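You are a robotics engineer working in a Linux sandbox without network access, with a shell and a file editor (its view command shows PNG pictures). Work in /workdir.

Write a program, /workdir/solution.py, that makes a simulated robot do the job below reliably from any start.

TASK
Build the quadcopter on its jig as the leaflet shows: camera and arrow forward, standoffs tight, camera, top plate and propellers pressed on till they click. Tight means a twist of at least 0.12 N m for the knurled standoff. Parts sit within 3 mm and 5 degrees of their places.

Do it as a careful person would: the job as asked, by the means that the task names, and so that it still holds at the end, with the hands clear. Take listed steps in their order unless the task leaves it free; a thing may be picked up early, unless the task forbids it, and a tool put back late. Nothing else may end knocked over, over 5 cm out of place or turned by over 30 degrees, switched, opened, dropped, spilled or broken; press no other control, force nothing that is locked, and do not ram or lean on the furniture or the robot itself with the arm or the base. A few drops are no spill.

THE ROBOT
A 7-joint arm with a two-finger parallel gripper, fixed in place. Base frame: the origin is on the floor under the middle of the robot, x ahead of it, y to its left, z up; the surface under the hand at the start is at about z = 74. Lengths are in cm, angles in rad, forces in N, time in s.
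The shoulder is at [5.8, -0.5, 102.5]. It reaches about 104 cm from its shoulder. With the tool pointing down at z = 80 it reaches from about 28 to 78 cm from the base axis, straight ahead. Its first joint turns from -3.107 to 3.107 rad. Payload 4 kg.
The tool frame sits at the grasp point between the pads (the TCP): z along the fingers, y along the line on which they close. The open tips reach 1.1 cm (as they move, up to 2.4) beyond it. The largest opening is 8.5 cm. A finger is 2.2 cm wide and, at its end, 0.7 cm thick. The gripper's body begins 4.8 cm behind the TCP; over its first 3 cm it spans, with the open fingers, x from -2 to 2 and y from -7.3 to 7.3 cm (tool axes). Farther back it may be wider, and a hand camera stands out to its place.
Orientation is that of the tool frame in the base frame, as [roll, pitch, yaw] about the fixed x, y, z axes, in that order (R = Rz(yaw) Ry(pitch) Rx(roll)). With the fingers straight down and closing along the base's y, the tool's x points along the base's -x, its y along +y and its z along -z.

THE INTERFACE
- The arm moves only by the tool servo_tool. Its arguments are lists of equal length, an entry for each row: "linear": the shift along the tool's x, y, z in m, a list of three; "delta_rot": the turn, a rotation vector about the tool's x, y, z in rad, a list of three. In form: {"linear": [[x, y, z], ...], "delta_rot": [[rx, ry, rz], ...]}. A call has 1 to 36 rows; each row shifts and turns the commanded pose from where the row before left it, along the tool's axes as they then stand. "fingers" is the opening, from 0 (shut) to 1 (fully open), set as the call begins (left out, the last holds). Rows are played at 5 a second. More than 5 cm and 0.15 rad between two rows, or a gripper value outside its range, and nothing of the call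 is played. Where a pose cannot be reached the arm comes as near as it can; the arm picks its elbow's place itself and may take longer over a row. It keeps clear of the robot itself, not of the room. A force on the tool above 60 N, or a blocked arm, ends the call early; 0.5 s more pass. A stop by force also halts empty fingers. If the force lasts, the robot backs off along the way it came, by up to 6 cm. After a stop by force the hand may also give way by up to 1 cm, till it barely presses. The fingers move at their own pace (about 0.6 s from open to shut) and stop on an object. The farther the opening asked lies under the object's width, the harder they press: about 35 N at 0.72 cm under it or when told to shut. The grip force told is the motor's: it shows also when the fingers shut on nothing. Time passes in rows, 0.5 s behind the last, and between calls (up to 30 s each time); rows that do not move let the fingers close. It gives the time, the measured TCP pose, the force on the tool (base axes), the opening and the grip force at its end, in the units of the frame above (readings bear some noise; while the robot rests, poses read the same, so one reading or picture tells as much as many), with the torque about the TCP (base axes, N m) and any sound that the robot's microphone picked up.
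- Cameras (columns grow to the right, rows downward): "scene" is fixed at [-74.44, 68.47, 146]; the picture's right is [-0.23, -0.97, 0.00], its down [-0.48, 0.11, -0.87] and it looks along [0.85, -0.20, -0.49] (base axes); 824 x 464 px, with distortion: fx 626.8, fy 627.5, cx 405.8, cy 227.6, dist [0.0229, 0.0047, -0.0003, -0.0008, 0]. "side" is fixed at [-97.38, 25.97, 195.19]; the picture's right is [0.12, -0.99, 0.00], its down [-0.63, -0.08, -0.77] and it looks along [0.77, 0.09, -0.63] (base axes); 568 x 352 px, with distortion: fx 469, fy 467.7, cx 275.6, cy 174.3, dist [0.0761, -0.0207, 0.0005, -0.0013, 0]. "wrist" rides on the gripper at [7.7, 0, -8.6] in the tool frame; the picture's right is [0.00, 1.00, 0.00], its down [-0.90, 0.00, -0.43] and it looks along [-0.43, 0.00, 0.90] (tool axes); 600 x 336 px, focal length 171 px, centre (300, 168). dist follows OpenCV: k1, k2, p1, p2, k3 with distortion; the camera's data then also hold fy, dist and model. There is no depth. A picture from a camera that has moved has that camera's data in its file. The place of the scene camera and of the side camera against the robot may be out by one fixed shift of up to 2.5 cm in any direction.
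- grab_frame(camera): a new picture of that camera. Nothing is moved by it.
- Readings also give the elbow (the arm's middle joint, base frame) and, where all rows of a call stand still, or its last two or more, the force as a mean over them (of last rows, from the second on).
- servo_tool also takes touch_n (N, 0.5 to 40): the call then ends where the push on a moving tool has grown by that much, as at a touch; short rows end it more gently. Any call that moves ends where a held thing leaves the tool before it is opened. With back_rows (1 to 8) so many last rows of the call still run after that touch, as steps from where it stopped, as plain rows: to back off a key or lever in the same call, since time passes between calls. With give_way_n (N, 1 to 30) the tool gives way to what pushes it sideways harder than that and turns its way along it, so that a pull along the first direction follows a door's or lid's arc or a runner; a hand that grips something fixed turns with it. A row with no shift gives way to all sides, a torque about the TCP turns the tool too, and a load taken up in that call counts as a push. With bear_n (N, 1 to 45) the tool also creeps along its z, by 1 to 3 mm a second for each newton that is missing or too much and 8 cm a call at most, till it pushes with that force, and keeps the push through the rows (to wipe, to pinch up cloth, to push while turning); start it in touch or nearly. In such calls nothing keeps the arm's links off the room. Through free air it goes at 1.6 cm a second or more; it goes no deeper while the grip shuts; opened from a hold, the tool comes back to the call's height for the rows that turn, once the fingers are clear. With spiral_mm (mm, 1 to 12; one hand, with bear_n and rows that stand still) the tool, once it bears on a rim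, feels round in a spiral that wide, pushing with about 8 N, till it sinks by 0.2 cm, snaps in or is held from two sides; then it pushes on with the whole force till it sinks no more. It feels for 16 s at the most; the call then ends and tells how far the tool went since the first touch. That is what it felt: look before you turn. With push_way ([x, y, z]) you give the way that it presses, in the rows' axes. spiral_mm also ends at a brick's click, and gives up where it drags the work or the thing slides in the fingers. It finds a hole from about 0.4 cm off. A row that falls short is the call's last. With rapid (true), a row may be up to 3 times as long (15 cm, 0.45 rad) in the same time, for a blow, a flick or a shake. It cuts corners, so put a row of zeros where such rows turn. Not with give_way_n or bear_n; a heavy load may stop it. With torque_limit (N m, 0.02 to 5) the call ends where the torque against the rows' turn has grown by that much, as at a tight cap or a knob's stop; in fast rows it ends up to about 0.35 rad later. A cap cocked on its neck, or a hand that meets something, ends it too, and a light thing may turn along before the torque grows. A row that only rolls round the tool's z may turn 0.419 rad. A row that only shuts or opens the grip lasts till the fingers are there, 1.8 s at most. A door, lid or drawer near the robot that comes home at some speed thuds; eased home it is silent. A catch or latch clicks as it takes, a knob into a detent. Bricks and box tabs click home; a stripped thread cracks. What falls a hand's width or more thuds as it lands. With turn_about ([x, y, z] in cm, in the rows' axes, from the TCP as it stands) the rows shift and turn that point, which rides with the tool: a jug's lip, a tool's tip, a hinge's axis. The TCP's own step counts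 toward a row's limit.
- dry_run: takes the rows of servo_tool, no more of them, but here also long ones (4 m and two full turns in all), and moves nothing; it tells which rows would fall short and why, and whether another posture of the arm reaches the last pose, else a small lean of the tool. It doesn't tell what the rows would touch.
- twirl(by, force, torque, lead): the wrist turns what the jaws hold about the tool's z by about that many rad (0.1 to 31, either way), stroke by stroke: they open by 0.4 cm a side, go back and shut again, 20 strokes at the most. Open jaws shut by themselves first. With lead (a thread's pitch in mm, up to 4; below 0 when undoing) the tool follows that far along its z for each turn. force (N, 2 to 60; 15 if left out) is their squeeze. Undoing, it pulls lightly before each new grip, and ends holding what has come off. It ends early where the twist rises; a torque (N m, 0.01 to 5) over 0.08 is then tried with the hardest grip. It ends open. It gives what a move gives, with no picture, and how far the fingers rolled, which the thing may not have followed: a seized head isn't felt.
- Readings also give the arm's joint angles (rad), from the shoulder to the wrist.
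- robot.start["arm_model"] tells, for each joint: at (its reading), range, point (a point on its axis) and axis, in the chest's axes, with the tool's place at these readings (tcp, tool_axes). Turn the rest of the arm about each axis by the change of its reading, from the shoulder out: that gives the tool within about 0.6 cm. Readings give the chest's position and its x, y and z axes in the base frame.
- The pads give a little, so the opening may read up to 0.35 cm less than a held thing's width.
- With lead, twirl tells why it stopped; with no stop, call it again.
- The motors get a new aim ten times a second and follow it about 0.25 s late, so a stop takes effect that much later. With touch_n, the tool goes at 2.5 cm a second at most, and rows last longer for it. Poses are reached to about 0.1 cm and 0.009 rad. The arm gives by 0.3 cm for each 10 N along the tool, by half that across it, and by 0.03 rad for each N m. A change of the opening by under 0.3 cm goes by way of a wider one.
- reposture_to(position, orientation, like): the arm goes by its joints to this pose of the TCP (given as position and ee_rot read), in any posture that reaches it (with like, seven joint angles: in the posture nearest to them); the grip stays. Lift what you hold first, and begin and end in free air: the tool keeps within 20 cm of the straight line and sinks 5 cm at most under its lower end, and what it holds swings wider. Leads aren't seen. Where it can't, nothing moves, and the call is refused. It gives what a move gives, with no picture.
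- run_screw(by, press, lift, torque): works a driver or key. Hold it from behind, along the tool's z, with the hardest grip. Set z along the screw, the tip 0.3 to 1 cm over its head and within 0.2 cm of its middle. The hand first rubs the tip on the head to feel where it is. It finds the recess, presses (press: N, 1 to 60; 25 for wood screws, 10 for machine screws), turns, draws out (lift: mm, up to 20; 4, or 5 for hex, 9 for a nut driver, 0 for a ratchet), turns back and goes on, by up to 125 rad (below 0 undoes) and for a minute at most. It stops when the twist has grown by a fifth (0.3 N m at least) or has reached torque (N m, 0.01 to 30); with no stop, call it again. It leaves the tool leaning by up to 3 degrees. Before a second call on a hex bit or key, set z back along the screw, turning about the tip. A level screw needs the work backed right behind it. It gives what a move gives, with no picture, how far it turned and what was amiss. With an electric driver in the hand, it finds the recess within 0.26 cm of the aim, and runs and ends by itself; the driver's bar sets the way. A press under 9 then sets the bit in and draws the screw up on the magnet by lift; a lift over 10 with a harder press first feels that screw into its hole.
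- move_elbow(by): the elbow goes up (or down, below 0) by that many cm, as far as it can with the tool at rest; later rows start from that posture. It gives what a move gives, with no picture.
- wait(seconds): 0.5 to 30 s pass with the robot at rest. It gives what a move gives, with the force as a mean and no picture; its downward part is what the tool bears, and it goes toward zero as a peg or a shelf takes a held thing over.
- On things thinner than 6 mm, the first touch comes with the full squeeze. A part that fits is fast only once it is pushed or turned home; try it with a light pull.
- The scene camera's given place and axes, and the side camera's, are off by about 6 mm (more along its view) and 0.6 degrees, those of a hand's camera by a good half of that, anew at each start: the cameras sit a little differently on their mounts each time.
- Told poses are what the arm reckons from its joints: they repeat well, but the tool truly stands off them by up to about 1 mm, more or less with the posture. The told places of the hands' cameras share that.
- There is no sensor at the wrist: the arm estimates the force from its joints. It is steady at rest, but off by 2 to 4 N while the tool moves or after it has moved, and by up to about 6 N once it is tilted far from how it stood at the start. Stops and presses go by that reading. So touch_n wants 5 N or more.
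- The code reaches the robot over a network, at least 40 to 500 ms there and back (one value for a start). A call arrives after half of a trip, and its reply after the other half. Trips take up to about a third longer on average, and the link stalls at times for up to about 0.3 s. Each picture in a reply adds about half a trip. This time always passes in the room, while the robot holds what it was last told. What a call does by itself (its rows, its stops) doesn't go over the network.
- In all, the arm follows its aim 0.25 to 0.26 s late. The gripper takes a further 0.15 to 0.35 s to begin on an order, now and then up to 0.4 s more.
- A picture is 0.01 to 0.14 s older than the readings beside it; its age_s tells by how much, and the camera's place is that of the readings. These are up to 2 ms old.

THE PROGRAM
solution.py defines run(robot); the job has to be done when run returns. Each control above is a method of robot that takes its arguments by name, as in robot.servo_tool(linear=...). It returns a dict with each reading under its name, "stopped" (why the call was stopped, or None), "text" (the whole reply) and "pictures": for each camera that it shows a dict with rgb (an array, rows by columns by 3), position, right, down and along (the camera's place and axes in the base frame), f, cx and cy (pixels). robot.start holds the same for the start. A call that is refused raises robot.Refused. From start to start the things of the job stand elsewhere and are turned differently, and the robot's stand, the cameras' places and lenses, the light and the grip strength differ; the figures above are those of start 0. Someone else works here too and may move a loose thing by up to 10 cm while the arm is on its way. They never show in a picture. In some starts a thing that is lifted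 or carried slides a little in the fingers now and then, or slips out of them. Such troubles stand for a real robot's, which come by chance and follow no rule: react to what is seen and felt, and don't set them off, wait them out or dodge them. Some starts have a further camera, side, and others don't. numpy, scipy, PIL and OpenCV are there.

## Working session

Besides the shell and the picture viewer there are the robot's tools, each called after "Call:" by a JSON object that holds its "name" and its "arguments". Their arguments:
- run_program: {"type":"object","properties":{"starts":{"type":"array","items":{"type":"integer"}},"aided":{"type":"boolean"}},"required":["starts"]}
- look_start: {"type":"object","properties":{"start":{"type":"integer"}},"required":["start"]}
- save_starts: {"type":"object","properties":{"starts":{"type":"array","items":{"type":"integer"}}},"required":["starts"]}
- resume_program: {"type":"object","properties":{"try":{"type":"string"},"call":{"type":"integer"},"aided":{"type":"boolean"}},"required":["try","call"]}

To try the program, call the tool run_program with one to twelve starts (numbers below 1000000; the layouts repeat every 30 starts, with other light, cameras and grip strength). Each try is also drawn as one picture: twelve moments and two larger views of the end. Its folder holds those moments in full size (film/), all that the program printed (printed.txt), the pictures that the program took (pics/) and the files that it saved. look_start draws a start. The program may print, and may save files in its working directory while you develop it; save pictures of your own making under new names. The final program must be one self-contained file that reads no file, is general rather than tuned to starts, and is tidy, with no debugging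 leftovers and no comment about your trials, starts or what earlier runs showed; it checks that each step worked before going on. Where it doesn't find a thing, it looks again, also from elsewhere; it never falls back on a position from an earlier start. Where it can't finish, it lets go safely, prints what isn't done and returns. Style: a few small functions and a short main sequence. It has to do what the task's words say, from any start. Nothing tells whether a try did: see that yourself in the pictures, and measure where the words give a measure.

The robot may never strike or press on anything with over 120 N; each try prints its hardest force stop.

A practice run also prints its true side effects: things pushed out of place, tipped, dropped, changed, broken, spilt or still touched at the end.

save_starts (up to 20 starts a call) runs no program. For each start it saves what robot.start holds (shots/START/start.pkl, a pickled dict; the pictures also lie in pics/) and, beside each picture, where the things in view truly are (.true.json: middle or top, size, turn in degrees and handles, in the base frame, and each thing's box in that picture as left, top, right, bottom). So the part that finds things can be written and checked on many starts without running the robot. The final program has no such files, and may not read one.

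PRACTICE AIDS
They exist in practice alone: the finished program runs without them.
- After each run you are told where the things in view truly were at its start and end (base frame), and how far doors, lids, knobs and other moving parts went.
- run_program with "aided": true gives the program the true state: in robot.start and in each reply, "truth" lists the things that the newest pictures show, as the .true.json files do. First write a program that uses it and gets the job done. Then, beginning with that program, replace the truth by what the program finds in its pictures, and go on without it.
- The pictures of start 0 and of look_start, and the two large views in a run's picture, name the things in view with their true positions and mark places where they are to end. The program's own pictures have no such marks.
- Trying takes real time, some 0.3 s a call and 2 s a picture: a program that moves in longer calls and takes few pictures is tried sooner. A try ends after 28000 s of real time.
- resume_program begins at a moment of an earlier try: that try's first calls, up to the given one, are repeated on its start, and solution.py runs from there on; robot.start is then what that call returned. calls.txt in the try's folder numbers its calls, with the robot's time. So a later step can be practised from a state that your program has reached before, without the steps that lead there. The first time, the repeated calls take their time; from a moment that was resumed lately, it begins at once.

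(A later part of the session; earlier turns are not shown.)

```bash
cd /workdir/dev; cat s6_search.py s7_plan.py
```

```text
# ---------------------------------------------------------------- finding the parts

CHANCE = np.random.default_rng(0)
RACKS, LEAFLET, LEAFLET_ROOM = Shape(rack_pieces(), 0.4), Shape(leaflet_pieces(), 0.7), Shape(leaflet_room(), 1.5)
SHEET = Shape(sheet_pieces(30), 1.0)
BENCH_TOP = Shape([box((-46, 25), (-65, 65), (-1, 0), GREY)], 20)
SIGHTS = unit(np.random.default_rng(1).normal(size=(200, 3)))


class Thing:
    """A part, where it is believed to be. trust is the share of it that the pictures bear out."""

    def __init__(self, kind, T, trust=1.0):
        self.kind, self.shape, self.T, self.trust, self.views = kind, kind.shape, T, trust, []

    @property
    def middle(self):
        return place(self.T, self.shape.middle)

    @property
    def cloud(self):
        return place(self.T, self.shape.cloud)

    def distance(self, points):
        return self.shape.depth(place(inv(self.T), np.atleast_2d(points)))


def bodies(things):
    return [(thing.shape, thing.T) for thing in things]


@lru_cache(None)
def patches(shape, count):
    """Some points of the skin, their normals, their paints and the area that each stands for from each of the SIGHTS."""
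    painted = np.flatnonzero(shape.skin_paint != STEEL)
    index = painted[np.linspace(0, len(painted) - 1, count).astype(int)]
    points, paints = shape.skin[index], shape.skin_paint[index]
    eyes = shape.middle - 1000 * SIGHTS
    seen = [shape.cast(eye, unit(points - eye))[0] > norm(points - eye) - 0.3 for eye in eyes]
    worth = np.select([paints == DARK, paints == WHITE, paints == GOLD], [0.6, 0.6, 2.5], 1)
    area = np.float32(seen * worth * shape.pitch ** 2 * len(painted) / len(index))
    return np.float32(np.c_[points, np.ones(len(index))].T), np.float32(shape.facing[index].T), paints, area


def evidence(shape, poses, views, count=200):
    """For each pose, the area whose colours bear the shape out, and the share of the visible area that this is."""
    points, facing, paints, areas = patches(shape, count)
    total, most = 0, 0
    for view in views:
        local = np.float32(inv(view.camera) @ poses)[:, :3]
        x, y, z = (local @ points).transpose(1, 0, 2)
        scale = np.float32(view.focal) / np.maximum(z, 1)
        column, row = (np.int32(a * scale + np.float32(c + 0.5)) for a, c in zip((x, y), view.centre))
        inside = (column > 0) & (column < view.size[0]) & (row > 0) & (row < view.size[1])
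        codes = view.codes.ravel()[(row * view.size[0] + column) * inside] * inside
        sight = np.float32(np.einsum("nij,ni->nj", local[:, :, :3], unit(local @ np.r_[shape.middle, 1])))
        area = np.maximum(-sight @ facing, 0) * areas[(sight @ SIGHTS.T).argmax(1)] / len(views)
        total, most = total + (area * GAIN[paints, codes]).sum(1), most + (area * (codes > 0)).sum(1)
    return total, total / (most + 0.2)


def jittered(poses, pivot, spread):
    """Random neighbours of the poses. spread is along and about the base's axes."""
    steps = CHANCE.normal(size=(len(poses), 6)) * spread * CHANCE.uniform(0.2, 1, (len(poses), 1))
    result = poses.copy()
    result[:, :3, :3] = Rotation.from_rotvec(steps[:, 3:]).as_matrix() @ poses[:, :3, :3]
    result[:, :3, 3] += steps[:, :3] + (poses - result)[:, :3, :3] @ pivot
    return result


def breed(poses, merit, pivot, spread, rounds=8):
    """The best pose that a few rounds of choosing and jittering give."""
    for k in range(rounds):
        best = poses[np.argsort(-merit(poses))[:max(40 - 6 * k, 8)]]
        poses = np.vstack([best, jittered(np.resize(best, (160, 4, 4)), pivot, np.array(spread) * 0.8 ** k)])
    return poses[merit(poses).argmax()]


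def turned_at_random(count, yaw, tilt=0.0):
    turns = Rotation.from_rotvec(CHANCE.normal(size=(count, 3)) * [tilt, tilt, 0])
    poses = np.tile(np.eye(4), (count, 1, 1))
    poses[:, :3, :3] = (turns * Rotation.from_rotvec(CHANCE.uniform(-yaw, yaw, (count, 1)) * Z)).as_matrix()
    return poses


def find_leaflet(jig, views):
    poses = turned_at_random(1500, 0.6)
    poses[:, :2, 3] = CHANCE.uniform((-30, -25), (-12, 25), (len(poses), 2))
    T = breed(jig @ poses, lambda poses: evidence(LEAFLET, poses, views, 600)[1], np.zeros(3), (2, 3, 0, 0, 0, .1), 14)
    return fit(SHEET, T, views, (), (12, 8, 4), (1, 2, .001, .0001, .0001, .1))[0]


def sharpness(view, points):
    """How much a view's word counts at these points."""
    ray = points - view.eye
    return (view.lookup(view.codes, points) > 0) * (20 * ray[..., 2] / (ray ** 2).sum(-1)) ** 4


def votes(views, points):
    """For each vivid paint, the share of the views that show it at these points."""
    total, weight = 0, 0.002
    for view in views:
        counts = sharpness(view, points)
        total, weight = total + counts * LIKE[:len(VIVID), view.lookup(view.codes, points)], weight + counts
    return total / weight


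def seeds(shares, grid):
    """The points of the grid at which the views agree best on a paint."""
    shares = cv2.GaussianBlur(np.float32(shares), (0, 0), 0.7).reshape(grid.shape[:3])
    best = shares.max(2) + CHANCE.uniform(0, 0.01, shares.shape[:2])
    return [grid[row, column, shares[row, column].argmax()] for row, column in peaks(best, 7, 60) if best[row, column] > 0.3]


class Sighting(Thing):
    """A guess at a part, and what it is worth in the views."""

    def __init__(self, kind, T, views, floor):
        super().__init__(kind, T.copy())
        self.rest = kind.rest_of(T)
        self.views, self.floor, self.support = views, floor, None
        self.weigh()

    def search(self, seed):
        """Go to where the colours round the seed are explained best."""
        poses = turned_at_random(600, np.pi, 0.1) @ self.rest
        points = CHANCE.choice(self.shape.skin[self.shape.skin_paint == self.kind.paint], len(poses))
        poses[:, :3, 3] = seed - np.einsum("nij,nj->ni", poses[:, :3, :3], points)
        self.T = breed(poses, self.merit, self.shape.middle, (.7, .7, .4, .15, .15, .25), 6)
        if self.kind.squarish:
            poses = np.array([self.polished(self.T @ yawed(quarter)) for quarter in QUARTERS])
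            self.T = poses[self.merit(poses).argmax()]
        self.weigh()
        return self

    def polished(self, T):
        spread = .4, .4, .4, .12, .12, .15
        return breed(np.vstack([T[None], jittered(np.tile(T, (80, 1, 1)), self.shape.middle, spread)]), self.merit,
                     self.shape.middle, spread, 3)

    def merit(self, poses):
        """Resting poses that explain much count most. Poses that reach into the bench are lifted out of it."""
        lift = (poses[:, 2, :3] @ self.shape.corners.T).min(1) + poses[:, 2, 3] - self.floor
        poses[:, 2, 3] -= np.minimum(lift, 0)
        area, share = evidence(self.shape, poses, self.views)
        tilt = np.arccos(np.clip(poses[:, 2, :3] @ self.rest[2, :3], -1, 1))
        return area * abs(share) * (1 - 0.3 * np.minimum(tilt, 1) - 0.03 * np.clip(lift, 0, 3) - 0.2 * (self.rest[2, 2] < 1))

    def weigh(self):
        self.worth = self.merit(self.T[None])[0] * (0.4 + (0.7 if self.support is None else self.support))
        self.area, self.trust = (float(a[0]) for a in evidence(self.shape, self.T[None], self.views))

    def sharpen(self, others):
        """Fit the edges."""
        self.T, self.support = fit(self.shape, self.polished(self.T), self.views, others, (4, 3, 2), (.5, .5, .5, .2, .2, .2))
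        self.weigh()


def best_views(views, point):
    return sorted(views, key=lambda view: -sharpness(view, point))[:4]


def detect(wanted, views, jig, low, high, others=(), expected=(), cell=0.5):
    """The parts between two corners of the jig's frame, no more of a kind than are wanted.
    What one part explains is not counted for the next."""
    grid = place(jig, np.stack(np.meshgrid(np.arange(low[0], high[0], cell), np.arange(low[1], high[1], cell),
                                           np.arange(0.5, high[2], 1.1)), -1))
    found, wanted = [], Counter(wanted)
    for paint, shares in zip(VIVID, votes(views, grid)):
        rivals = [Sighting(t.kind, t.T, best_views(views, t.middle), jig[2, 3]) for t in expected if t.kind.paint == paint]
        for seed in seeds(shares, grid):
            near = best_views(views, seed)
            if any(thing.distance(seed) < 0.3 for thing in found) or votes(near, seed)[paint] < 0.25:
                continue
            for kind in (kind for kind in +wanted if kind.paint == paint):
                for rest in kind.rests:
                    if not any(r.kind is kind and r.trust > 0.8 and r.distance(seed) < 0.7 for r in rivals):
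                        rivals.append(Sighting(kind, rest, near, jig[2, 3]).search(seed))
        while rivals := [r for r in rivals if wanted[r.kind] and r.trust > 0.25 and r.area > 0.15 * r.kind.area]:
            best = max(rivals, key=lambda r: r.worth)
            if best.support is None:
                best.sharpen([*others, *bodies(found)])
                note('  ?', best.kind.name, fp(inv(jig) @ best.T), 'area %.1f of %.1f trust %.2f sup %.2f' % (best.area, best.kind.area, best.trust, best.support)) if VERBOSE else 0  #dev
                continue
            rivals.remove(best)
            if best.support > 0.15:
                found.append(Thing(best.kind, best.T, best.trust * best.support))
                wanted[best.kind] -= 1
                for view in views:
                    view.disregard(bodies([best]))
                for rival in rivals:
                    rival.weigh()
    return found


# ---------------------------------------------------------------- planning

CARRY = 9.5
PLAY = 0.9
STEEPEST = 1.0
MAP_CORNER, MAP_CELL, MAP_SIZE = np.array([-32, -67]), 0.5, (124, 268)


def posture_cost(T):
    """How awkward these poses of the tool are for the arm; inf where it can't take them."""
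    up, ahead = -T[..., :3, 2], T[..., :3, 0]
    wrist = T[..., :3, 3] + WRIST * up - SHOULDER
    span, azimuth = norm(wrist), np.arctan2(wrist[..., 1], wrist[..., 0])
    droop = np.arccos(np.clip((span ** 2 + FOREARM ** 2 - UPPER_ARM ** 2) / (2 * span * FOREARM), -1, 1))
    pitch = np.arcsin(wrist[..., 2] / span) - droop
    bend = -np.cos(pitch) * (up[..., 0] * np.cos(azimuth) + up[..., 1] * np.sin(azimuth)) - np.sin(pitch) * up[..., 2]
    level = ahead - ahead[..., 2:] / (1.000001 + up[..., 2:]) * (up + Z)
    roll = abs(wrap(np.arctan2(level[..., 1], level[..., 0]) - azimuth))
    lean = np.arccos(np.clip(up[..., 2], -1, 1))
    able = (span > NEAREST) & (span < FARTHEST) & (bend > -0.35) & (roll < 2.8) & (lean < STEEPEST + 0.15)
    return np.where(able, lean + 0.4 * ramp(span, FARTHEST - 3, FARTHEST) + 0.5 * ramp(roll, 2, 2.8), np.inf)


def within_reach(T):
    """The pose, shifted toward or away from the shoulder if need be."""
    wrist = place(T, -WRIST * Z) - SHOULDER
    near, far = (np.sqrt(max(span ** 2 - wrist[2] ** 2, 400)) for span in (NEAREST, FARTHEST))
    radius = norm(wrist[:2])
    return shifted(T, wrist * [1, 1, 0] * (np.clip(radius, near, far) / radius - 1))


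def lowest(T, corners):
    return (T[..., 2, :3] @ corners.T).min(-1) + T[..., 2, 3]


def hull_of(width):
    return hand_shape(round(min(width, 8.5), 1))


def clearance(T, width, cloud):
    """The gap between the hand and the points that it does not pass over."""
    hull = hull_of(width)
    local = place(inv(T), cloud[cloud[:, 2] > lowest(T, hull.corners) - 0.02])
    return hull.depth(local[(abs(local[:, :2]) < 11).all(1)]).min(initial=9)


def crowding(T, width, cloud):
    """The cost of working the fingers here; inf where they would hit something."""
    room = min(clearance(T, width + PLAY, cloud), clearance(T, width, cloud))
    return np.inf if room < 0.08 else 1.5 * ramp(room, 0.7, 0) ** 2


def grounded(T, shape, level=0):
    return shifted(T, (level - lowest(T, shape.corners)) * Z)


def setting_down(kind, held, width, give=0.0):
    """The most upright way to let go of a held part on the bench: its pose then, the rest it falls to, and the cost."""
    for rest in kind.rests:
        lean = swing(-(rest @ inv(held))[:3, 2], Z)
        excess = max(norm(lean) - STEEPEST - give, 0)
        T = grounded(pose(turn=unit(lean) * excess) @ rest, kind.shape)
        steady = kind.steady if tilt_of(rest) < 0.1 else 0.4
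        if excess < steady + 0.06 + give and lowest(T @ inv(held), hull_of(width).corners) > -0.08 - 3 * give:
            return T, rest, tilt_of(rest) + 0.5 * excess
    return grounded(kind.rests[0], kind.shape), kind.rests[0], np.inf


class Grip:
    """A pose of the tool in a part's frame."""

    def __init__(self, kind, T, width, cost):
        self.kind, self.pose, self.width = kind, T, width
        self.lean = np.arccos(np.clip(-T[2, 2], -1, 1))
        blind = T[:2, 0] @ T[:2, 3] > 5
        self.cost = cost + 0.3 * blind

    @cached_property
    def extra(self):
        """What it costs if the grip can't stand the part upright; inf if the hand would hit the part itself."""
        cloud = self.kind.shape.cloud
        if min(hull_of(self.width + play).depth(place(inv(self.pose), cloud)).min() for play in (0.3, PLAY)) < 0.03:
            return np.inf
        return 2 * setting_down(self.kind, inv(self.pose), self.width)[2]


@lru_cache(None)
def pad_poses(width, height, steep):
    """Poses of the tool on a handle, leaning about the line of closing, each with what it costs."""
    line, poses = np.linspace(0.01, height, 12)[:, None] * Z, []
    for flip, lean in product((0, np.pi), np.arange(-9, 10) * np.pi / 18):
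        T = yawed(flip) @ DOWN @ pose(turn=lean * Y)
        low = -np.sign(T[2, 0] + 1e-9)
        corner, inward = (1.1 * low, 0, reach_of_tips(width)), -low * np.sign(T[0, 0])
        aslant = steep and abs(lean) > 0.6
        offsets = (.9, .6, .3, -.3, -.6) if aslant else [max(0.3, 1.1 - 1.7 * abs(lean))] * int(abs(lean) < 0.9)
        for offset, level in product(offsets, (-.4, 0, .2, .4, .6)[1 - aslant:]):
            G = pose((-inward * offset, 0, level * height)) @ T @ inv(pose(corner))
            on_pad = place(inv(G), line)
            share = np.mean((abs(on_pad[:, 0]) < 1.11) & (on_pad[:, 2] < corner[2]))
            if share > 0.3:
                poses.append((G, 0.5 * abs(lean) + 3 * (1 - share) ** 2 + 0.2 * abs(level)))
    return poses


@lru_cache(None)
def grips_of(kind):
    return [Grip(kind, frame @ G, width, cost + more) for frame, width, height, cost in kind.handles
            for G, more in pad_poses(width, height, len(kind.rests) > 1)]


def righting_grips(kind, rest):
    """Poses of the tool, one of each direction, that take a part from this rest and can stand it upright."""
    rest, poses = grounded(rest, kind.shape), {}
    for grip in grips_of(kind):
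        direction = tuple(grip.pose[:3, :3].round(2).ravel())
        if direction not in poses and grip.lean < STEEPEST + kind.steady + 0.06:
            if lowest(rest @ grip.pose, hull_of(grip.width).corners) > 0.05 and grip.extra < 1.5:
                poses[direction] = rest @ grip.pose
    return np.reshape(list(poses.values()), (-1, 4, 4))


Plan = namedtuple("Plan", "grip seat cost")


def choose_grip(thing, cloud, floor, failures, seats=None):
    """The cheapest grip on the thing. With seats, only one that also works at one of them."""
    limit = 0.01 if thing.kind is STANDOFF else 0.36
    grips = [grip for grip in grips_of(thing.kind) if seats is None or grip.lean < limit]
    if seats is not None and any(sits_over(thing, seat) for seat in seats):
        seats = seats[[np.argmax(seats[:, :3, 0] @ thing.T[:3, 0])]]
    poses = np.array([grip.pose for grip in grips])
    tools = thing.T @ poses
    costs = [grip.cost for grip in grips] + posture_cost(tools) + 0.1 * posture_cost(shifted(tools, 3 * Z))
    for T in failures:
        costs += 1.2 * (norm(tools[:, :3, 3] - T[:3, 3]) < 1.5) * (abs(tools[:, :3, 1] @ T[:3, 1]) > 0.95)
    there = np.zeros((1, len(grips)))
    if seats is not None:
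        there = posture_cost(seats[:, None] @ poses) + posture_cost(shifted(seats[:, None] @ poses, 3 * Z))
    near = cloud[norm(cloud - thing.middle) < 40]
    best = Plan(None, None, np.inf)
    for i in np.argsort(costs + there.min(0)):
        grip = grips[i]
        if costs[i] + there[:, i].min() >= best.cost:
            break
        if lowest(tools[i], hull_of(grip.width).corners) < floor or costs[i] + grip.extra >= best.cost:
            continue
        cost = costs[i] + grip.extra + crowding(tools[i], grip.width, near)
        for k in np.argsort(there[:, i]):
            if cost + there[k, i] < best.cost:
                seat = None if seats is None else seats[k]
                total = cost + there[k, i] + (0 if seat is None else crowding(seat @ grip.pose, grip.width, cloud))
                if total < best.cost:
                    best = Plan(grip, seat, total)
    return best


def sits_over(thing, seat):
    """Whether the part is already on the studs, pins or socket of its seat."""
    off = gap(thing.T, seat, thing.shape.middle)
    turned = 0 if thing.kind.spins else abs(off[5])
    return norm(off[:2]) < 0.25 and -0.4 < off[2] < thing.kind.entry and tilt_of(thing.T) < 0.12 and turned < 0.08


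def overhang(upper, lower):
    """How many points of one thing lie over the other."""
    if norm(upper.middle - lower.middle) > upper.shape.radius + lower.shape.radius:
        return 0
    eye, points = place(inv(lower.T), lower.middle + 1000 * Z), place(inv(lower.T), upper.cloud)
    distance = lower.shape.cast(eye, unit(points - eye))[0]
    return np.sum(np.isfinite(distance) & (distance > norm(points - eye)))


class Bench:
    """What is known of the bench: the jig, the leaflet, the loose parts and the fitted ones."""

    def __init__(self, jig, leaflet):
        self.jig, self.leaflet, self.floor = jig, leaflet, jig[2, 3]
        self.loose, self.built, self.lifted, self.failures = [], [], [], []
        self.fixed = [(JIG, jig), (RACKS, jig)]
        self.fixed_cloud = np.vstack([place(T, shape.cloud) for shape, T in [*self.fixed, (LEAFLET_ROOM, leaflet)]])
        self.airframe = [Thing(kind, jig @ seat) for kind, seat in STEPS]

    def bodies(self, without=None):
        return self.fixed + bodies(thing for thing in self.built + self.loose if thing is not without)

    def cloud(self, things):
        return np.vstack([self.fixed_cloud, *(thing.cloud for thing in self.built + things)])

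    def others(self, thing):
        return [other for other in self.loose if other is not thing]

    def wanted(self):
        return Counter(kind for kind, _ in STEPS) - Counter(thing.kind for thing in self.built)

    def update(self, views, point=None, radius=65):
        """Find the loose parts anew, all of them or those round a point."""
        middle = np.zeros(2) if point is None else place(inv(self.jig), point)[:2]
        low, high = np.maximum(middle - radius, (-32, -64)), np.minimum(middle + radius, (25, 64))
        near = [thing for thing in self.loose if abs(place(inv(self.jig), thing.middle)[:2] - middle).max() < radius]
        far = [thing for thing in self.loose if thing not in near]
        for view in views:
            view.confine([(BENCH_TOP, self.jig)])
            view.disregard([(LEAFLET_ROOM, self.leaflet), *bodies(self.built + far)])
        fresh = detect(self.wanted(), views, self.jig, low, (*high, 8 if self.built else 4),
                       self.fixed + bodies(self.built + far), near)
        ranked = sorted(fresh + far, key=lambda thing: -thing.trust - 0.25 * (thing in fresh))
        self.loose = [thing for kind, count in self.wanted().items() for thing in [t for t in ranked if t.kind is kind][:count]]
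        return [thing for thing in fresh if thing in self.loose]

    def lying_on(self, thing):
        return [other for other in self.others(thing) if overhang(other, thing) > max(3, overhang(thing, other))]

    def plan(self, thing, seats=None):
        return choose_grip(thing, self.cloud(self.others(thing)), self.floor, self.failures, seats)

    def first_to_move(self, thing, waiting=()):
        """The part that has to go first for this one to come free: itself, one on it, one beside it, or None."""
        hindering, free = self.lying_on(thing), self.plan(thing).grip is not None
        if not free and (grip := choose_grip(thing, self.cloud([]), self.floor, self.failures).grip):
            hindering += sorted(self.others(thing), key=lambda t: clearance(thing.T @ grip.pose, grip.width + PLAY, t.cloud))[:1]
        for other in hindering:
            if other not in waiting and (first := self.first_to_move(other, (*waiting, thing))):
                return first
        return thing if free else None

    def in_the_way(self, seat):
        """The loose parts that are on the jig or close to a seat."""
        def on_jig(thing):
            return abs(place(inv(self.jig), thing.cloud)[:, :2]).max(1).min() < 9.5

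        return [thing for thing in self.loose if on_jig(thing) or seat.distance(thing.cloud).min() < 1]

    def cells(self, points):
        """Where the points are on a map of the bench."""
        index = np.int32((place(inv(self.jig), points)[..., :2] - MAP_CORNER) / MAP_CELL)
        return tuple(np.moveaxis(np.clip(index, 0, np.array(MAP_SIZE) - 1), -1, 0))

    def ceiling(self):
        """A map of the height at which a part can be carried."""
        cloud = np.vstack([place(T, shape.cloud) for shape, T in self.bodies()])
        heights = np.full(MAP_SIZE, self.floor + 3.9)
        np.maximum.at(heights, self.cells(cloud), cloud[:, 2])
        return cv2.dilate(heights, np.ones((13, 13))) + 1.3

    def room(self):
        """A map of the distance from anything that a part should not be put on."""
        free = np.zeros(MAP_SIZE, np.uint8)
        free[28:110, 8:-8] = 1
        unsearched = self.lifted if len(self.loose) + len(self.built) + 1 < len(STEPS) else []
        free[self.cells(self.cloud(self.loose + self.airframe + unsearched))] = 0
        return cv2.distanceTransform(cv2.erode(free, np.ones((2, 2))), cv2.DIST_L2, 3) * MAP_CELL

    def free_spot(self, load, width, start, avoid):
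        """A pose on the bare bench for the held part, from which it is easy to take again."""
        room, (release, rest, _) = self.room(), setting_down(load.kind, load.T, width, 0.06)
        spots = place(self.jig, np.array(list(product(np.arange(-16, 23, 1.0), np.arange(-60, 60, 1.0), [0]))))
        away = norm((spots - SHOULDER)[:, :2])
        spots = spots[(room[self.cells(spots)] > 1.5) & (away > 32) & (away < 66)]
        frames = turned_at_random(6000, np.pi)
        frames[:, :3, 3] = CHANCE.choice(spots, len(frames))
        frames = frames @ pose(-place(release, load.shape.middle) * [1, 1, 0])
        poses, rim = frames @ release, thinned(load.shape.cloud, 1.5)
        gaps = room[self.cells(np.einsum("nij,mj->nmi", poses[:, :3, :3], rim) + poses[:, None, :3, 3])].min(1)
        tools = poses @ inv(load.T)
        costs = (posture_cost(tools) + 0.1 * posture_cost(shifted(tools, 6 * Z)) + 3 * ramp(gaps, 4, 0) ** 2
                 + 0.008 * norm(tools[:, :3, 3] - start) + ramp(norm((poses[:, :3, 3] - SHOULDER)[:, :2]), 64, 72))
        if tilt_of(rest) > 0.1:
            costs += posture_cost(frames[:, None] @ righting_grips(load.kind, rest)).min(1, initial=4) + 2 * ramp(gaps, 7, 0)
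        for point in avoid:
            costs += 2 * (norm(poses[:, :3, 3] - point) < 8)
        cloud = self.cloud(self.loose)
        order = np.argsort(costs + 50 * (gaps < 0.4))[:25]
        return poses[min(order, key=lambda i: costs[i] + min(crowding(tools[i], width, cloud), 9))]
```

```bash
cd /workdir/dev; cat s8_act.py s9_main.py
```

```text
# ---------------------------------------------------------------- handling parts

class Trouble(Exception):
    """A step went otherwise than planned."""


class Worker:
    """The hand at the bench. `load` is the part in the fingers, posed in the tool's frame."""

    def __init__(self, hand, bench):
        self.hand, self.bench, self.load, self.grip_width = hand, bench, None, 0
        _W[:] = [self]  #dev

    # -------- moving

    def points(self):
        """Points all over the hand and its load, in the tool's frame."""
        hulls = [hull_of(width) for width in (self.hand.width, 1.5)]
        load = [place(self.load.T, self.load.shape.cloud)] if self.load else []
        return np.vstack([*(hull.corners for hull in hulls), hulls[0].cloud, *load])

    def raised(self, T, level=CARRY, way=Z):
        """The pose, drawn back along a way till the hand and its load are above a level."""
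        return shifted(T, way / way[2] * max(0, self.bench.floor + level - lowest(T, self.points())))

    def clears_leaflet(self, T):
        points = np.vstack([self.points(), hull_of(8.5).cloud])
        return LEAFLET_ROOM.depth(place(inv(self.bench.leaflet) @ T, points)).min() > 0.5

    def forward(self, T):
        """The pose, brought toward the robot till it is level with the jig."""
        return shifted(T, self.bench.jig[:3, 0] * max(0, -place(inv(self.bench.jig), T[:3, 3])[0]))

    def route(self, *stops):
        """Poses over the stops, clear of all that stands on the bench. A load is kept low."""
        path = [stops[0], *(T for A, B in zip(stops, stops[1:]) for T in between(A, B, 4.2, 0.135))]
        ceiling, points = np.maximum(self.bench.ceiling(), 0 if self.load else self.bench.floor + CARRY), self.points()
        needed = []
        for T in path:
            swept = place(within_reach(T), points)
            needed.append(T[2, 3] + max(0, (ceiling[self.bench.cells(swept)] - swept[:, 2]).max()))
        return [within_reach(shifted(T, (max(needed[max(k - 1, 0):k + 2]) - T[2, 3]) * Z)) for k, T in enumerate(path)]

    def travel(self, goal, **options):
        """Rise and go over the goal, round the leaflet."""
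        A = self.hand.aim
        for via in ([], [self.forward(A)], [self.forward(goal)], [self.forward(A), self.forward(goal)]):
            path = self.route(A, *via, goal)
            if all(map(self.clears_leaflet, path[1:-1])):
                break
        arrived = self.hand.go(*path, step=4.9, **options)
        self.check_load()
        if not arrived:
            note('travel short', extra(self.hand), self.hand.joints.round(2))  #dev
            self.hand.unfold(within_reach(self.raised(self.forward(goal), 20)))
            self.move(within_reach(self.raised(goal, 20)), path[-1], **options)

    def move(self, *goals, **options):
        arrived = self.hand.go(*goals, **options)
        self.check_load()
        if not arrived:
            raise Trouble(f"the arm stopped: {self.hand.stopped}")

    def feel(self, goal, step, force=7):
        """Go toward the goal till something is touched. Tells how far it still is."""
        self.hand.go(goal, step=step, touch_n=force)
        self.check_load()
        return norm((self.hand.tool - goal)[:3, 3])

    def check_load(self):
        if self.load and ("left the tool" in (self.hand.stopped or "") or self.hand.width < 0.5 * self.grip_width):
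            raise Trouble("the part slipped out")

    # -------- looking

    def look(self):
        return self.hand.look((BENCH, self.bench.jig))

    def views_of(self, point, level=CARRY, offsets=((1.5, 5.5), (3.5, -5.5))):
        """Pictures of a point from some places above it."""
        away = (point - SHOULDER) * [1, 1, 0]
        roll = np.clip(wrap(lean_and_heading(self.hand.aim)[1] - bearing(self.hand.aim)), -1.6, 1.6)
        lean = np.interp(norm(away), (22, 32, 62, 90), (-.25, 0, 0, .7)) * np.cross(unit(away), Z)
        T = tool_pose(point, np.arctan2(away[1], away[0]) + roll, lean)
        views = []
        for x, y in offsets:
            goal = within_reach(self.raised(T @ pose((-x, y, 0)), level, -T[:3, 2]))
            while not self.clears_leaflet(goal):
                goal = shifted(goal, self.bench.leaflet[:3, 0])
            self.travel(goal, fingers=1)
            views.append(self.look())
        return views

    def look_round(self, point):
        fresh = self.bench.update(self.views_of(point, 16, ((-6, 8), (10, 0), (-6, -8))), point, 18)
        note('look round', place(inv(self.bench.jig), point).round(0), [(t.kind.name[:6], round(float(t.trust), 2)) for t in fresh])  #dev

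    def survey(self):
        self.travel(over(45, bearing(self.hand.aim), self.bench.floor + 21, 1.57), fingers=1)
        self.bench.update(survey(self.hand, self.bench.jig))
        report(self.bench)  #dev

    def examine(self, thing):
        """The part as close views show it, or None if it isn't there."""
        views = self.views_of(thing.middle)
        fresh = [t for t in self.bench.update(views, thing.middle, 9) if t.kind is thing.kind]
        found = min(fresh, key=lambda t: norm(t.middle - thing.middle), default=None)
        if found:
            found.views = views
            self.refit(found)
        else:
            note(' not found', thing.kind.name, fp(inv(self.bench.jig) @ thing.T), off_truth(thing))  #dev
            self.look_round(thing.middle)
        return found

    def refit(self, thing):
        """Fit the part to its views, lying level if they allow it."""
        others, shape = self.bench.bodies(thing), thing.shape
        T, share = fit(shape, thing.T, thing.views, others, (4, 2, 2), (.5, .5, .5, .2, .2, .2))
        if thing.kind is STANDOFF and abs(T[2, 2]) < 0.7:
            T = T @ yawed(np.arctan2(-T[2, 0], T[2, 1]))
        turn = swing(T[:3, :3] @ thing.kind.rest_of(T)[2, :3], Z)
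        if norm(turn) < 0.2:
            level = nudged(T, np.r_[0, 0, 0, turn], place(T, shape.middle))
            level, its_share = fit(shape, level, thing.views, others, (2, 2), (.5, .5, .5, 1e-4, 1e-4, .2))
            T = level if its_share > share - 0.03 else T
        thing.T = grounded(T, shape, self.bench.floor) if lowest(T, shape.corners) < self.bench.floor + 0.25 else T
        note(' fit', thing.kind.name, fp(inv(self.bench.jig) @ thing.T), 'sup %.2f' % share, off_truth(thing))  #dev

    def refit_load(self):
        """See how the part sits in the fingers. If it is not where it was, it is looked for where it can have slid to."""
        view, load, others = self.look(), self.load, self.bench.bodies()
        tool, pads = view.tool, reach_of_tips(self.grip_width) * Z - Z

        def attempt(x, z, turn):
            T, share = fit(load.shape, tool @ nudged(load.T, np.r_[x, 0, z, 0, turn, 0], pads), [view], others,
                           (4, 3, 2, 2), (.2, .1, .2, .04, .15, .06), axes=tool[:3, :3])
            slide = gap(inv(tool) @ T, load.T, place(inv(load.T), pads))
            return share - 0.2 * norm(slide[:3]) - 0.3 * norm(slide[3:]), share, inv(tool) @ T

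        best = attempt(0, 0, 0)
        if best[0] < 0.55:
            other = max((attempt(*slide) for slide in product((-.4, 0, .4), (0, .5), (-.25, 0, .25))), key=lambda a: a[0])
            note('  wide %.2f %.2f' % (best[0], other[0]))  #dev
            best = other if other[0] > best[0] + 0.08 else best
        note(' held', fm(gap(best[2], load.T, load.shape.middle)), 'sup %.2f w %.2f' % (best[1], self.hand.width), off_truth(Thing(load.kind, tool @ best[2])))  #dev
        if best[1] < 0.2:
            raise Trouble("the part is not seen in the fingers")
        load.T = best[2]

    # -------- taking and putting down

    def grasp(self, thing, grip):
        hand, goal = self.hand, thing.T @ grip.pose
        back = -goal[:3, 2]
        self.travel(self.raised(goal, CARRY, back), fingers=min(1, (grip.width + PLAY) / 8.5))
        top = thing.cloud[:, 2].max() - self.bench.floor
        self.move(self.raised(shifted(goal, 3 * back), top + 0.5, back), step=2.5)
        view = self.look()
        edges = Edges(thing.shape, thing.T, view, self.bench.bodies(thing), 3)
        note(' hover col %.2f sup %.2f n %d' % (evidence(thing.shape, thing.T[None], [view])[1][0], support([edges], thing.T), len(edges.points)))  #dev
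        if evidence(thing.shape, thing.T[None], [view])[1][0] < 0.15:
            raise Trouble("the part has moved")
        thing.views.append(view)
        self.refit(thing)
        thing.views, goal = [], thing.T @ grip.pose
        self.bench.failures.append(goal)
        self.move(shifted(goal, back * ((hand.aim - goal)[:3, 3] @ back)))
        if self.feel(shifted(goal, 0.4 * back), 0.5, 8) > 0.3 or self.feel(goal, 0.2, 9) > 0.3:
            raise Trouble("the fingers met something")
        hand.open(0, 3)
        note(' shut', '%.2f of %.2f' % (hand.width, grip.width), hand.force.round(0))  #dev
        if not -0.35 < hand.width - grip.width < 0.35:
            hand.open(max(hand.width, grip.width) + PLAY)
            raise Trouble("the grip has the wrong width")
        self.bench.loose.remove(thing)
        self.load, self.grip_width = Thing(thing.kind, inv(hand.tool) @ thing.T), grip.width

    def lift(self):
        if self.load.kind in (BOTTOM, CLAMP, TOP):
            self.bench.lifted.append(Thing(self.load.kind, self.hand.tool @ self.load.T))
        if self.feel(shifted(self.hand.aim, 1.5 * Z), 0.5, 20) > 0.5:
            self.let_go()
            raise Trouble("the part is caught")
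        self.travel(self.hand.aim)
        self.refit_load()
        self.bench.failures.pop()

    def let_go(self):
        """Open the fingers a little and draw them back. Gives the part as it was left."""
        thing, self.load = Thing(self.load.kind, self.hand.tool @ self.load.T, 0.6), None
        if self.hand.width < self.grip_width + 0.5:
            self.hand.open(self.grip_width + PLAY, 2)
        self.withdraw()
        return thing

    def withdraw(self):
        back = -self.hand.aim[:3, 2]
        if lowest(self.hand.aim, self.points()) < self.bench.floor + CARRY - 0.5:
            self.hand.go(shifted(self.hand.aim, 2 * back), step=1)
            self.hand.go(within_reach(self.raised(self.hand.aim, CARRY, back)))

    def put_aside(self, look=True):
        """Stand the held part on a free spot."""
        tried = []
        while True:
            spot = self.bench.free_spot(self.load, self.grip_width, self.hand.aim[:3, 3], tried)
            tried.append(spot[:3, 3])
            self.travel(spot @ inv(self.load.T))
            if look:
                self.refit_load()
            goal = self.raised(spot @ inv(self.load.T), 0)
            spare = lowest(goal, hull_of(self.grip_width).corners) - self.bench.floor
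            self.move(shifted(goal, 2.5 * Z), step=2.5)
            if self.feel(shifted(goal, 0.4 * Z), 0.5) < 0.25 or len(tried) > 2:
                self.feel(shifted(goal, -np.clip(spare, 0.1, 0.6) * Z), 0.12, 6)
                note(' aside', fp(inv(self.bench.jig) @ spot), fm(gap(self.hand.tool @ self.load.T, spot, np.zeros(3))), self.hand.force.round(0))  #dev
                return self.bench.loose.append(self.let_go())
            note(' spot taken', fp(inv(self.bench.jig) @ spot), extra(self.hand))  #dev

    def recover(self):
        """Get the hand free and empty, and see what lies under it."""
        with suppress(Trouble):
            self.check_load()
            if self.load:
                return self.put_aside(look=False)
        point = place(self.hand.tool @ self.load.T, self.load.shape.middle) if self.load else self.hand.tool[:3, 3].copy()
        point[2] = self.bench.floor + 1
        if self.load:
            self.let_go()
        self.withdraw()
        with suppress(Trouble):
            self.look_round(point)

    # -------- fitting

    def height(self, seat):
        return (self.hand.tool @ self.load.T)[2, 3] - seat[2, 3]

    def bear(self, force, rows, **options):
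        """Push down with a force, then ease off."""
        hand = self.hand
        hand.play([hand.aim] * rows, bear_n=force, push_way=(-hand.aim[2, :3]).tolist(), **options)
        hand.aim = shifted(hand.tool, -0.03 * max(hand.force[2], 0) * Z)
        note(' bear', force, options, hand.force.round(0), extra(hand))  #dev
        self.check_load()
        hand.play([shifted(hand.aim, 0.03 * max(hand.force[2] - 4, 0) * Z)])

    def lower(self, seat):
        """Let the held part down, feeling for its place if it stands up. Tells whether it got there."""
        kind = self.load.kind
        self.feel(shifted(seat, -0.15 * Z) @ inv(self.load.T), 0.25)
        note(' down', fm(gap(self.hand.tool @ self.load.T, seat, np.zeros(3))), self.hand.force.round(0), extra(self.hand))  #dev
        if self.height(seat) > kind.stop:
            self.bear(20 if kind.clicks else 10, 3, spiral_mm=3)
            note(' after', fm(gap(self.hand.tool @ self.load.T, seat, np.zeros(3))))  #dev
        return self.height(seat) <= kind.stop

    def thread(self, seat):
        """Bring the held part down over its studs, pins or socket."""
        kind = self.load.kind
        self.travel(shifted(seat, (kind.entry + 0.8) * Z) @ inv(self.load.T))
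        for _ in range(3):
            self.move(shifted(seat, (kind.entry + 0.8) * Z) @ inv(self.load.T), step=2.5)
            self.refit_load()
            goal = seat @ inv(self.load.T)
            if tilt_of(goal @ DOWN) > 0.55 or clearance(goal, self.grip_width, self.bench.cloud([])) < -0.25:
                raise Trouble("the part has shifted in the fingers")
            self.move(shifted(goal, (kind.entry + 0.4) * Z))
            if self.lower(seat):
                return
        raise Trouble("the part does not go on")

    def click(self, seat, clicks):
        """Press till a click has been heard."""
        for force in (15, 25, 35):
            if self.hand.clicks == clicks:
                self.bear(force, 8)
                note(' pressed', fm(gap(self.hand.tool @ self.load.T, seat, np.zeros(3))))  #dev
        if self.hand.clicks == clicks: note('!! no click')  #dev

    def tighten(self, seat):
        """Screw the standoff down, with the hand on its axis."""
        hand = self.hand
        if norm((hand.tool - seat)[:2, 3]) > 0.15 or tilt_of(hand.tool @ DOWN) > 0.04:
            note(' recentre', (hand.tool - seat)[:2, 3].round(2), round(tilt_of(hand.tool @ DOWN), 2))  #dev
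            load, self.load = self.load, None
            hand.open(self.grip_width + PLAY, 2)
            self.move(tool_pose(place(seat, 4.7 * Z), lean_and_heading(hand.aim)[1]), step=0.5)
            self.load = Thing(STANDOFF, inv(hand.tool) @ shifted(seat, 0.4 * Z))
        for _ in range(5):
            hand.read(hand.robot.twirl(by=21, force=15, torque=0.2, lead=0.8))
            hand.aim = hand.tool
            note(' twirl', fm(gap(self.hand.tool @ self.load.T, seat, np.zeros(3)))[:16], extra(hand))  #dev
            if "rose to the torque" in hand.text:
                return
        self.let_go()
        raise Trouble("the standoff does not get tight")

    def confirm(self, thing):
        """Check that a part sits on its seat."""
        views = [self.look()]
        for _ in range(2):
            T, share = fit(thing.shape, thing.T, views, self.bench.bodies(), (5, 3, 2), (.3, .3, .3, .1, .1, .1))
            off = gap(T, thing.T, thing.shape.middle)
            note(' end', fm(off), 'sup %.2f col %.2f' % (share, evidence(thing.shape, thing.T[None], views)[1][0]), off_truth(thing))  #dev
            if share > 0.35 and norm(off[:3]) < 0.28 and norm(off[3:5 if thing.kind is STANDOFF else 6]) < 0.08:
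                return self.bench.built.append(thing)
            views = views + self.views_of(thing.middle) if len(views) == 1 else views
        raise Trouble("the part is not on its seat")

    def install(self, thing, plan):
        """Take the part to its seat, unless it is there already, and make it fast."""
        self.grasp(thing, plan.grip)
        clicks = self.hand.clicks
        if not (sits_over(thing, plan.seat) and self.lower(plan.seat)):
            self.lift()
            self.thread(plan.seat)
        if thing.kind.clicks:
            self.click(plan.seat, clicks)
        if thing.kind is STANDOFF:
            self.tighten(plan.seat)
        self.let_go()
        self.confirm(Thing(thing.kind, plan.seat))

    def find_motor(self, seat):
        """Move a propeller's seat to where its motor is: the arms have some play."""
        arm = min((thing for thing in self.bench.built if thing.kind in ARMS), key=lambda t: norm(t.middle - seat.middle))
        views = self.views_of(seat.middle)
        T, share = fit(arm.shape, arm.T, views, self.bench.bodies(arm), (4, 3, 2), (.05, .05, .05, 1e-4, 1e-4, .05))
        note(' motor', fm(gap(T, arm.T, 14 * X)), 'sup %.2f' % share)  #dev
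        if share > 0.4:
            seat.T, arm.T = shifted(seat.T, (place(T, 14 * X) - seat.T[:3, 3]) * [1, 1, 0]), T


# ---------------------------------------------------------------- the job

def survey(hand, jig):
    """Pictures of the whole bench from two arcs."""
    ahead, views = bearing(jig @ DOWN), []
    for radius, z, roll, sweep in ((52, 21, 1.57, np.linspace(1.1, -1.1, 9)), (60, 25, 0, np.linspace(-1, 1, 6))):
        for azimuth in ahead + sweep:
            start = bearing(hand.aim)
            hand.go(*(over(radius, a, jig[2, 3] + z, roll) for a in np.linspace(start, azimuth, 2 + int(abs(azimuth - start) / 0.4))[1:]))
            views.append(hand.look((BENCH, jig)))
    return views


def search(worker, kind):
    """The handiest loose part of the kind. If none is known, the bench is searched from above and then from close by."""
    bench = worker.bench
    places = [thing.middle for thing in bench.lifted] + [None]
    places += list(place(bench.jig, [(x, y, 1) for y in (25, 50, 0, -25, -50) for x in (10, -12)]))
    for point in places:
        if any(thing.kind is kind for thing in bench.loose):
            break
        worker.survey() if point is None else worker.look_round(point)
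    return min((thing for thing in bench.loose if thing.kind is kind), default=None,
               key=lambda thing: 50 * len(bench.lying_on(thing)) + norm(thing.middle - bench.jig[:3, 3]))


def advance(worker, thing, seat=None, urge=0):
    """One move toward fitting a part: move what hinders it, stand it where it can be taken straight, or fit it."""
    bench = worker.bench
    for _ in range(4):
        thing = worker.examine(thing)
        if thing is None:
            return
        first = bench.first_to_move(thing)
        if first is thing or first is None:
            break
        note(' first', first.kind.name)  #dev
        thing, seat = first, None
    if first is None or not thing.views:
        raise Trouble("no way to take the part")
    plan = bench.plan(thing)
    if seat:
        direct = bench.plan(thing, seat.T @ thing.kind.turns)
        plan = direct if direct.cost < plan.cost + 1.5 + urge else plan
    note(' plan', 'aside' if plan.seat is None else 'direct', 'at %.1f %.1f %.1f' % tuple(plan.grip.pose[:3, 3]), 'w %.1f lean %.0f cost %.2f' % (plan.grip.width, np.degrees(plan.grip.lean), plan.cost))  #dev
    if plan.seat is None:
        worker.grasp(thing, plan.grip)
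        worker.lift()
        worker.put_aside()
    else:
        worker.install(thing, plan)


def fit_part(worker, seat):
    """Tells whether the part got onto its seat."""
    bench, count = worker.bench, len(worker.bench.built)
    note('==', seat.kind.name, 't %.0f cpu %.0f' % (worker.hand.time, _tm.process_time()))  #dev
    for tries in range(14):
        try:
            if seat.kind in PROPELLERS and not tries:
                worker.find_motor(seat)
            thing = search(worker, seat.kind)
            if thing is None:
                return False
            hindering = [other for other in bench.in_the_way(seat) if other is not thing]
            advance(worker, hindering[0]) if hindering else advance(worker, thing, seat, 0.5 * tries)
        except Trouble as trouble:
            note('!!', trouble, extra(worker.hand))  #dev
            worker.recover()
        if len(bench.built) > count:
            return True
    return False


def run(robot):
    cv2.setNumThreads(1)
    hand = Hand(robot)
    jig, views = locate_jig(hand)
    if jig is None:
        return print("Nothing is built: the jig was not found.")
    views = views[1:] + survey(hand, jig)
    worker = Worker(hand, Bench(jig, find_leaflet(jig, views)))
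    worker.bench.update(views)
    del views
    report(worker.bench)  #dev
    for number, seat in enumerate(worker.bench.airframe):
        if not fit_part(worker, seat):
            print("Not fitted:", ", ".join(kind.name for kind, _ in STEPS[number:]))
            break
    with suppress(Trouble):
        worker.travel(over(40, bearing(jig @ DOWN), jig[2, 3] + 25, 0), fingers=1)
    finish(worker)  #dev
```

```bash
cd /workdir/dev; cat lib.py; cat mk.sh; wc -l ../runs/014*/log.txt
```

```text
import sys,glob,os,pickle,json,time; sys.path.insert(0,'/workdir/dev')
from u import sheet,gain,truth,P
for f in ['s1_shapes.py','s0_dev.py']+sorted(os.path.basename(f) for f in glob.glob('/workdir/dev/s[2-9]_*.py')): exec(compile(open('/workdir/dev/'+f).read(),f,'exec'))
_LOG[0]='/dev/stdout'
np.set_printoptions(precision=2,suppress=True,linewidth=200)
def rd(run,start=None): return sorted(glob.glob(f'/workdir/runs/{run}*'+(f'_start{start}' if start is not None else '')))[-1]
def raw(d,n):
    p,tool,w,m,tr,*st=pickle.load(open(f'{d}/v{n:03d}.pkl','rb')); p['state']=st[0] if st else None; p['rgb']=cv2.imdecode(p['rgb'],1); return p,tool,w,m,tr
def lv(d,n,mount=None,bench=None):
    p,tool,w,m,tr=raw(d,n)
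    if mount is None:
        mount=Mount(inv(tool)@told_pose(p))
        if isinstance(m,dict): vars(mount).update(m)
        else: mount.error=m
    st=p['state']; v=View(p,tool,w,mount,bench or (st and (BENCH,st['jig']))); v.truth=tr; v.n=n; v.state=st; return v
def things(L): return [Thing(next(k for k in KINDS if k.name==n),T,t) for n,T,t in L]
def bench_of(st):
    b=Bench(st['jig'],st['leaflet']); b.loose=things(st['loose']); b.built=things(st['built']); return b
def pics(d,ns,cols=4,box=(150,40,450,280),fx=1.5,path='/tmp/a.png'):
    L=[]
    for n in ns:
        im=np.ascontiguousarray(gain(raw(d,n)[0]['rgb'],1.35)[box[1]:box[3],box[0]:box[2]]); cv2.putText(im,str(n),(3,14),0,.5,(255,0,255),1); L.append(im)
    sheet(L,cols,path,fx)
NAMES={'antenna top plate':TOP,'blue motor arm':ARMS[0],'red motor arm':ARMS[1],'blue propeller':PROPELLERS[0],'red propeller':PROPELLERS[1],'blue speed controller board':CONTROLLER,'clamp plate':CLAMP,'green flight controller board':FLIGHT,'knurled standoff':STANDOFF,'orange nose camera':CAMERA,'studded bottom plate':BOTTOM}
KINDS=list(NAMES.values())
def draw(v,bs,fx=2,g=1.25,col=(0,255,0)):
    im=cv2.resize(gain(v.rgb,g),None,fx=fx,fy=fx,interpolation=cv2.INTER_CUBIC)
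    for sh,T in bs:
        idx=outline(sh,T,v,[])[0]
        for p in v.pixels(place(T,sh.edge[idx])): im[int((p[1]+.5)*fx),int((p[0]+.5)*fx)]=col
    return im
def mosaic(V,J,things,c=.2,extra=()):
    x,y=np.meshgrid(np.arange(-32,28,c),np.arange(-62,62,c),indexing='ij'); G=place(J,np.dstack([x,y,0*x+.7]))
    acc=np.zeros(x.shape+(3,)); W=np.zeros(x.shape)
    for v in V:
        w=v.lookup(v.open,G)/(norm(G-v.eye)/(v.eye[2]-74))**24; acc+=v.colours(v.pixels(G))*w[...,None]; W+=w
    im=np.uint8(np.clip(acc/(W[...,None]+1e-30)*170,0,255)); px=lambda p:np.int32(((place(inv(J),p)[...,:2]+[32,62])/c)[...,::-1])
    for sh,T in [(t.shape,t.T) for t in things]+list(extra):
        for cs,_ in sh.pieces: cv2.polylines(im,[cv2.convexHull(px(place(T,cs)))],True,(0,255,0),1)
    for t in things: cv2.putText(im,'%s%.0f'%(t.kind.name.split()[-1][:1]+t.kind.name[:2],t.trust*100),tuple(map(int,px(t.middle)+[8,-8])),0,.4,(255,0,255),1)
    return im
PAL=np.array([[255,0,0],[0,80,255],[0,200,0],[255,128,0],[0,0,0],[255,230,0]],float)
def classes(v):
    L=LIKE[:6][:,v.codes]; im=np.einsum('phw,pc->hwc',L,PAL)+(1-L.sum(0).clip(0,1))[...,None]*190; im[v.codes==0]=(255,180,255); return np.uint8(im.clip(0,255))
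def zoom(v,c,r,im=None,size=230):
    p=v.pixels(np.array(c,float)); h=r*v.focal/((c-v.eye)@v.camera[:3,2]); k=size/2/h
    im=np.uint8(np.clip(v.rgb/v.white*170,0,255)) if im is None else im; f=im.shape[0]/v.rgb.shape[0]
    return cv2.warpAffine(im,np.array([[k/f,0,size/2-k*p[0]+(k/f-k)*.5],[0,k/f,size/2-k*p[1]+(k/f-k)*.5]]),(size,size),flags=cv2.INTER_LINEAR)
#!/bin/bash
# mk.sh [extra.py] : dev build ; mk.sh final : strip dev lines
cd /workdir/dev
if [ "$1" = final ]; then cat s[1-9]_*.py | grep -v '#dev$' > ../solution.py; else cat s1_*.py s0_dev.py s[2-9]_*.py $1 > ../solution.py; fi
python3 -c "import ast;ast.parse(open('../solution.py').read())" && wc -l ../solution.py
   206 ../runs/014_start0/log.txt
   246 ../runs/014_start14/log.txt
    44 ../runs/014_start19/log.txt
   504 ../runs/014_start2/log.txt
   286 ../runs/014_start24/log.txt
   300 ../runs/014_start26/log.txt
   238 ../runs/014_start4/log.txt
   161 ../runs/014_start5/log.txt
   300 ../runs/014_start6/log.txt
   276 ../runs/014_start7/log.txt
   200 ../runs/014_start8/log.txt
   261 ../runs/014_start9/log.txt
  3022 total
```

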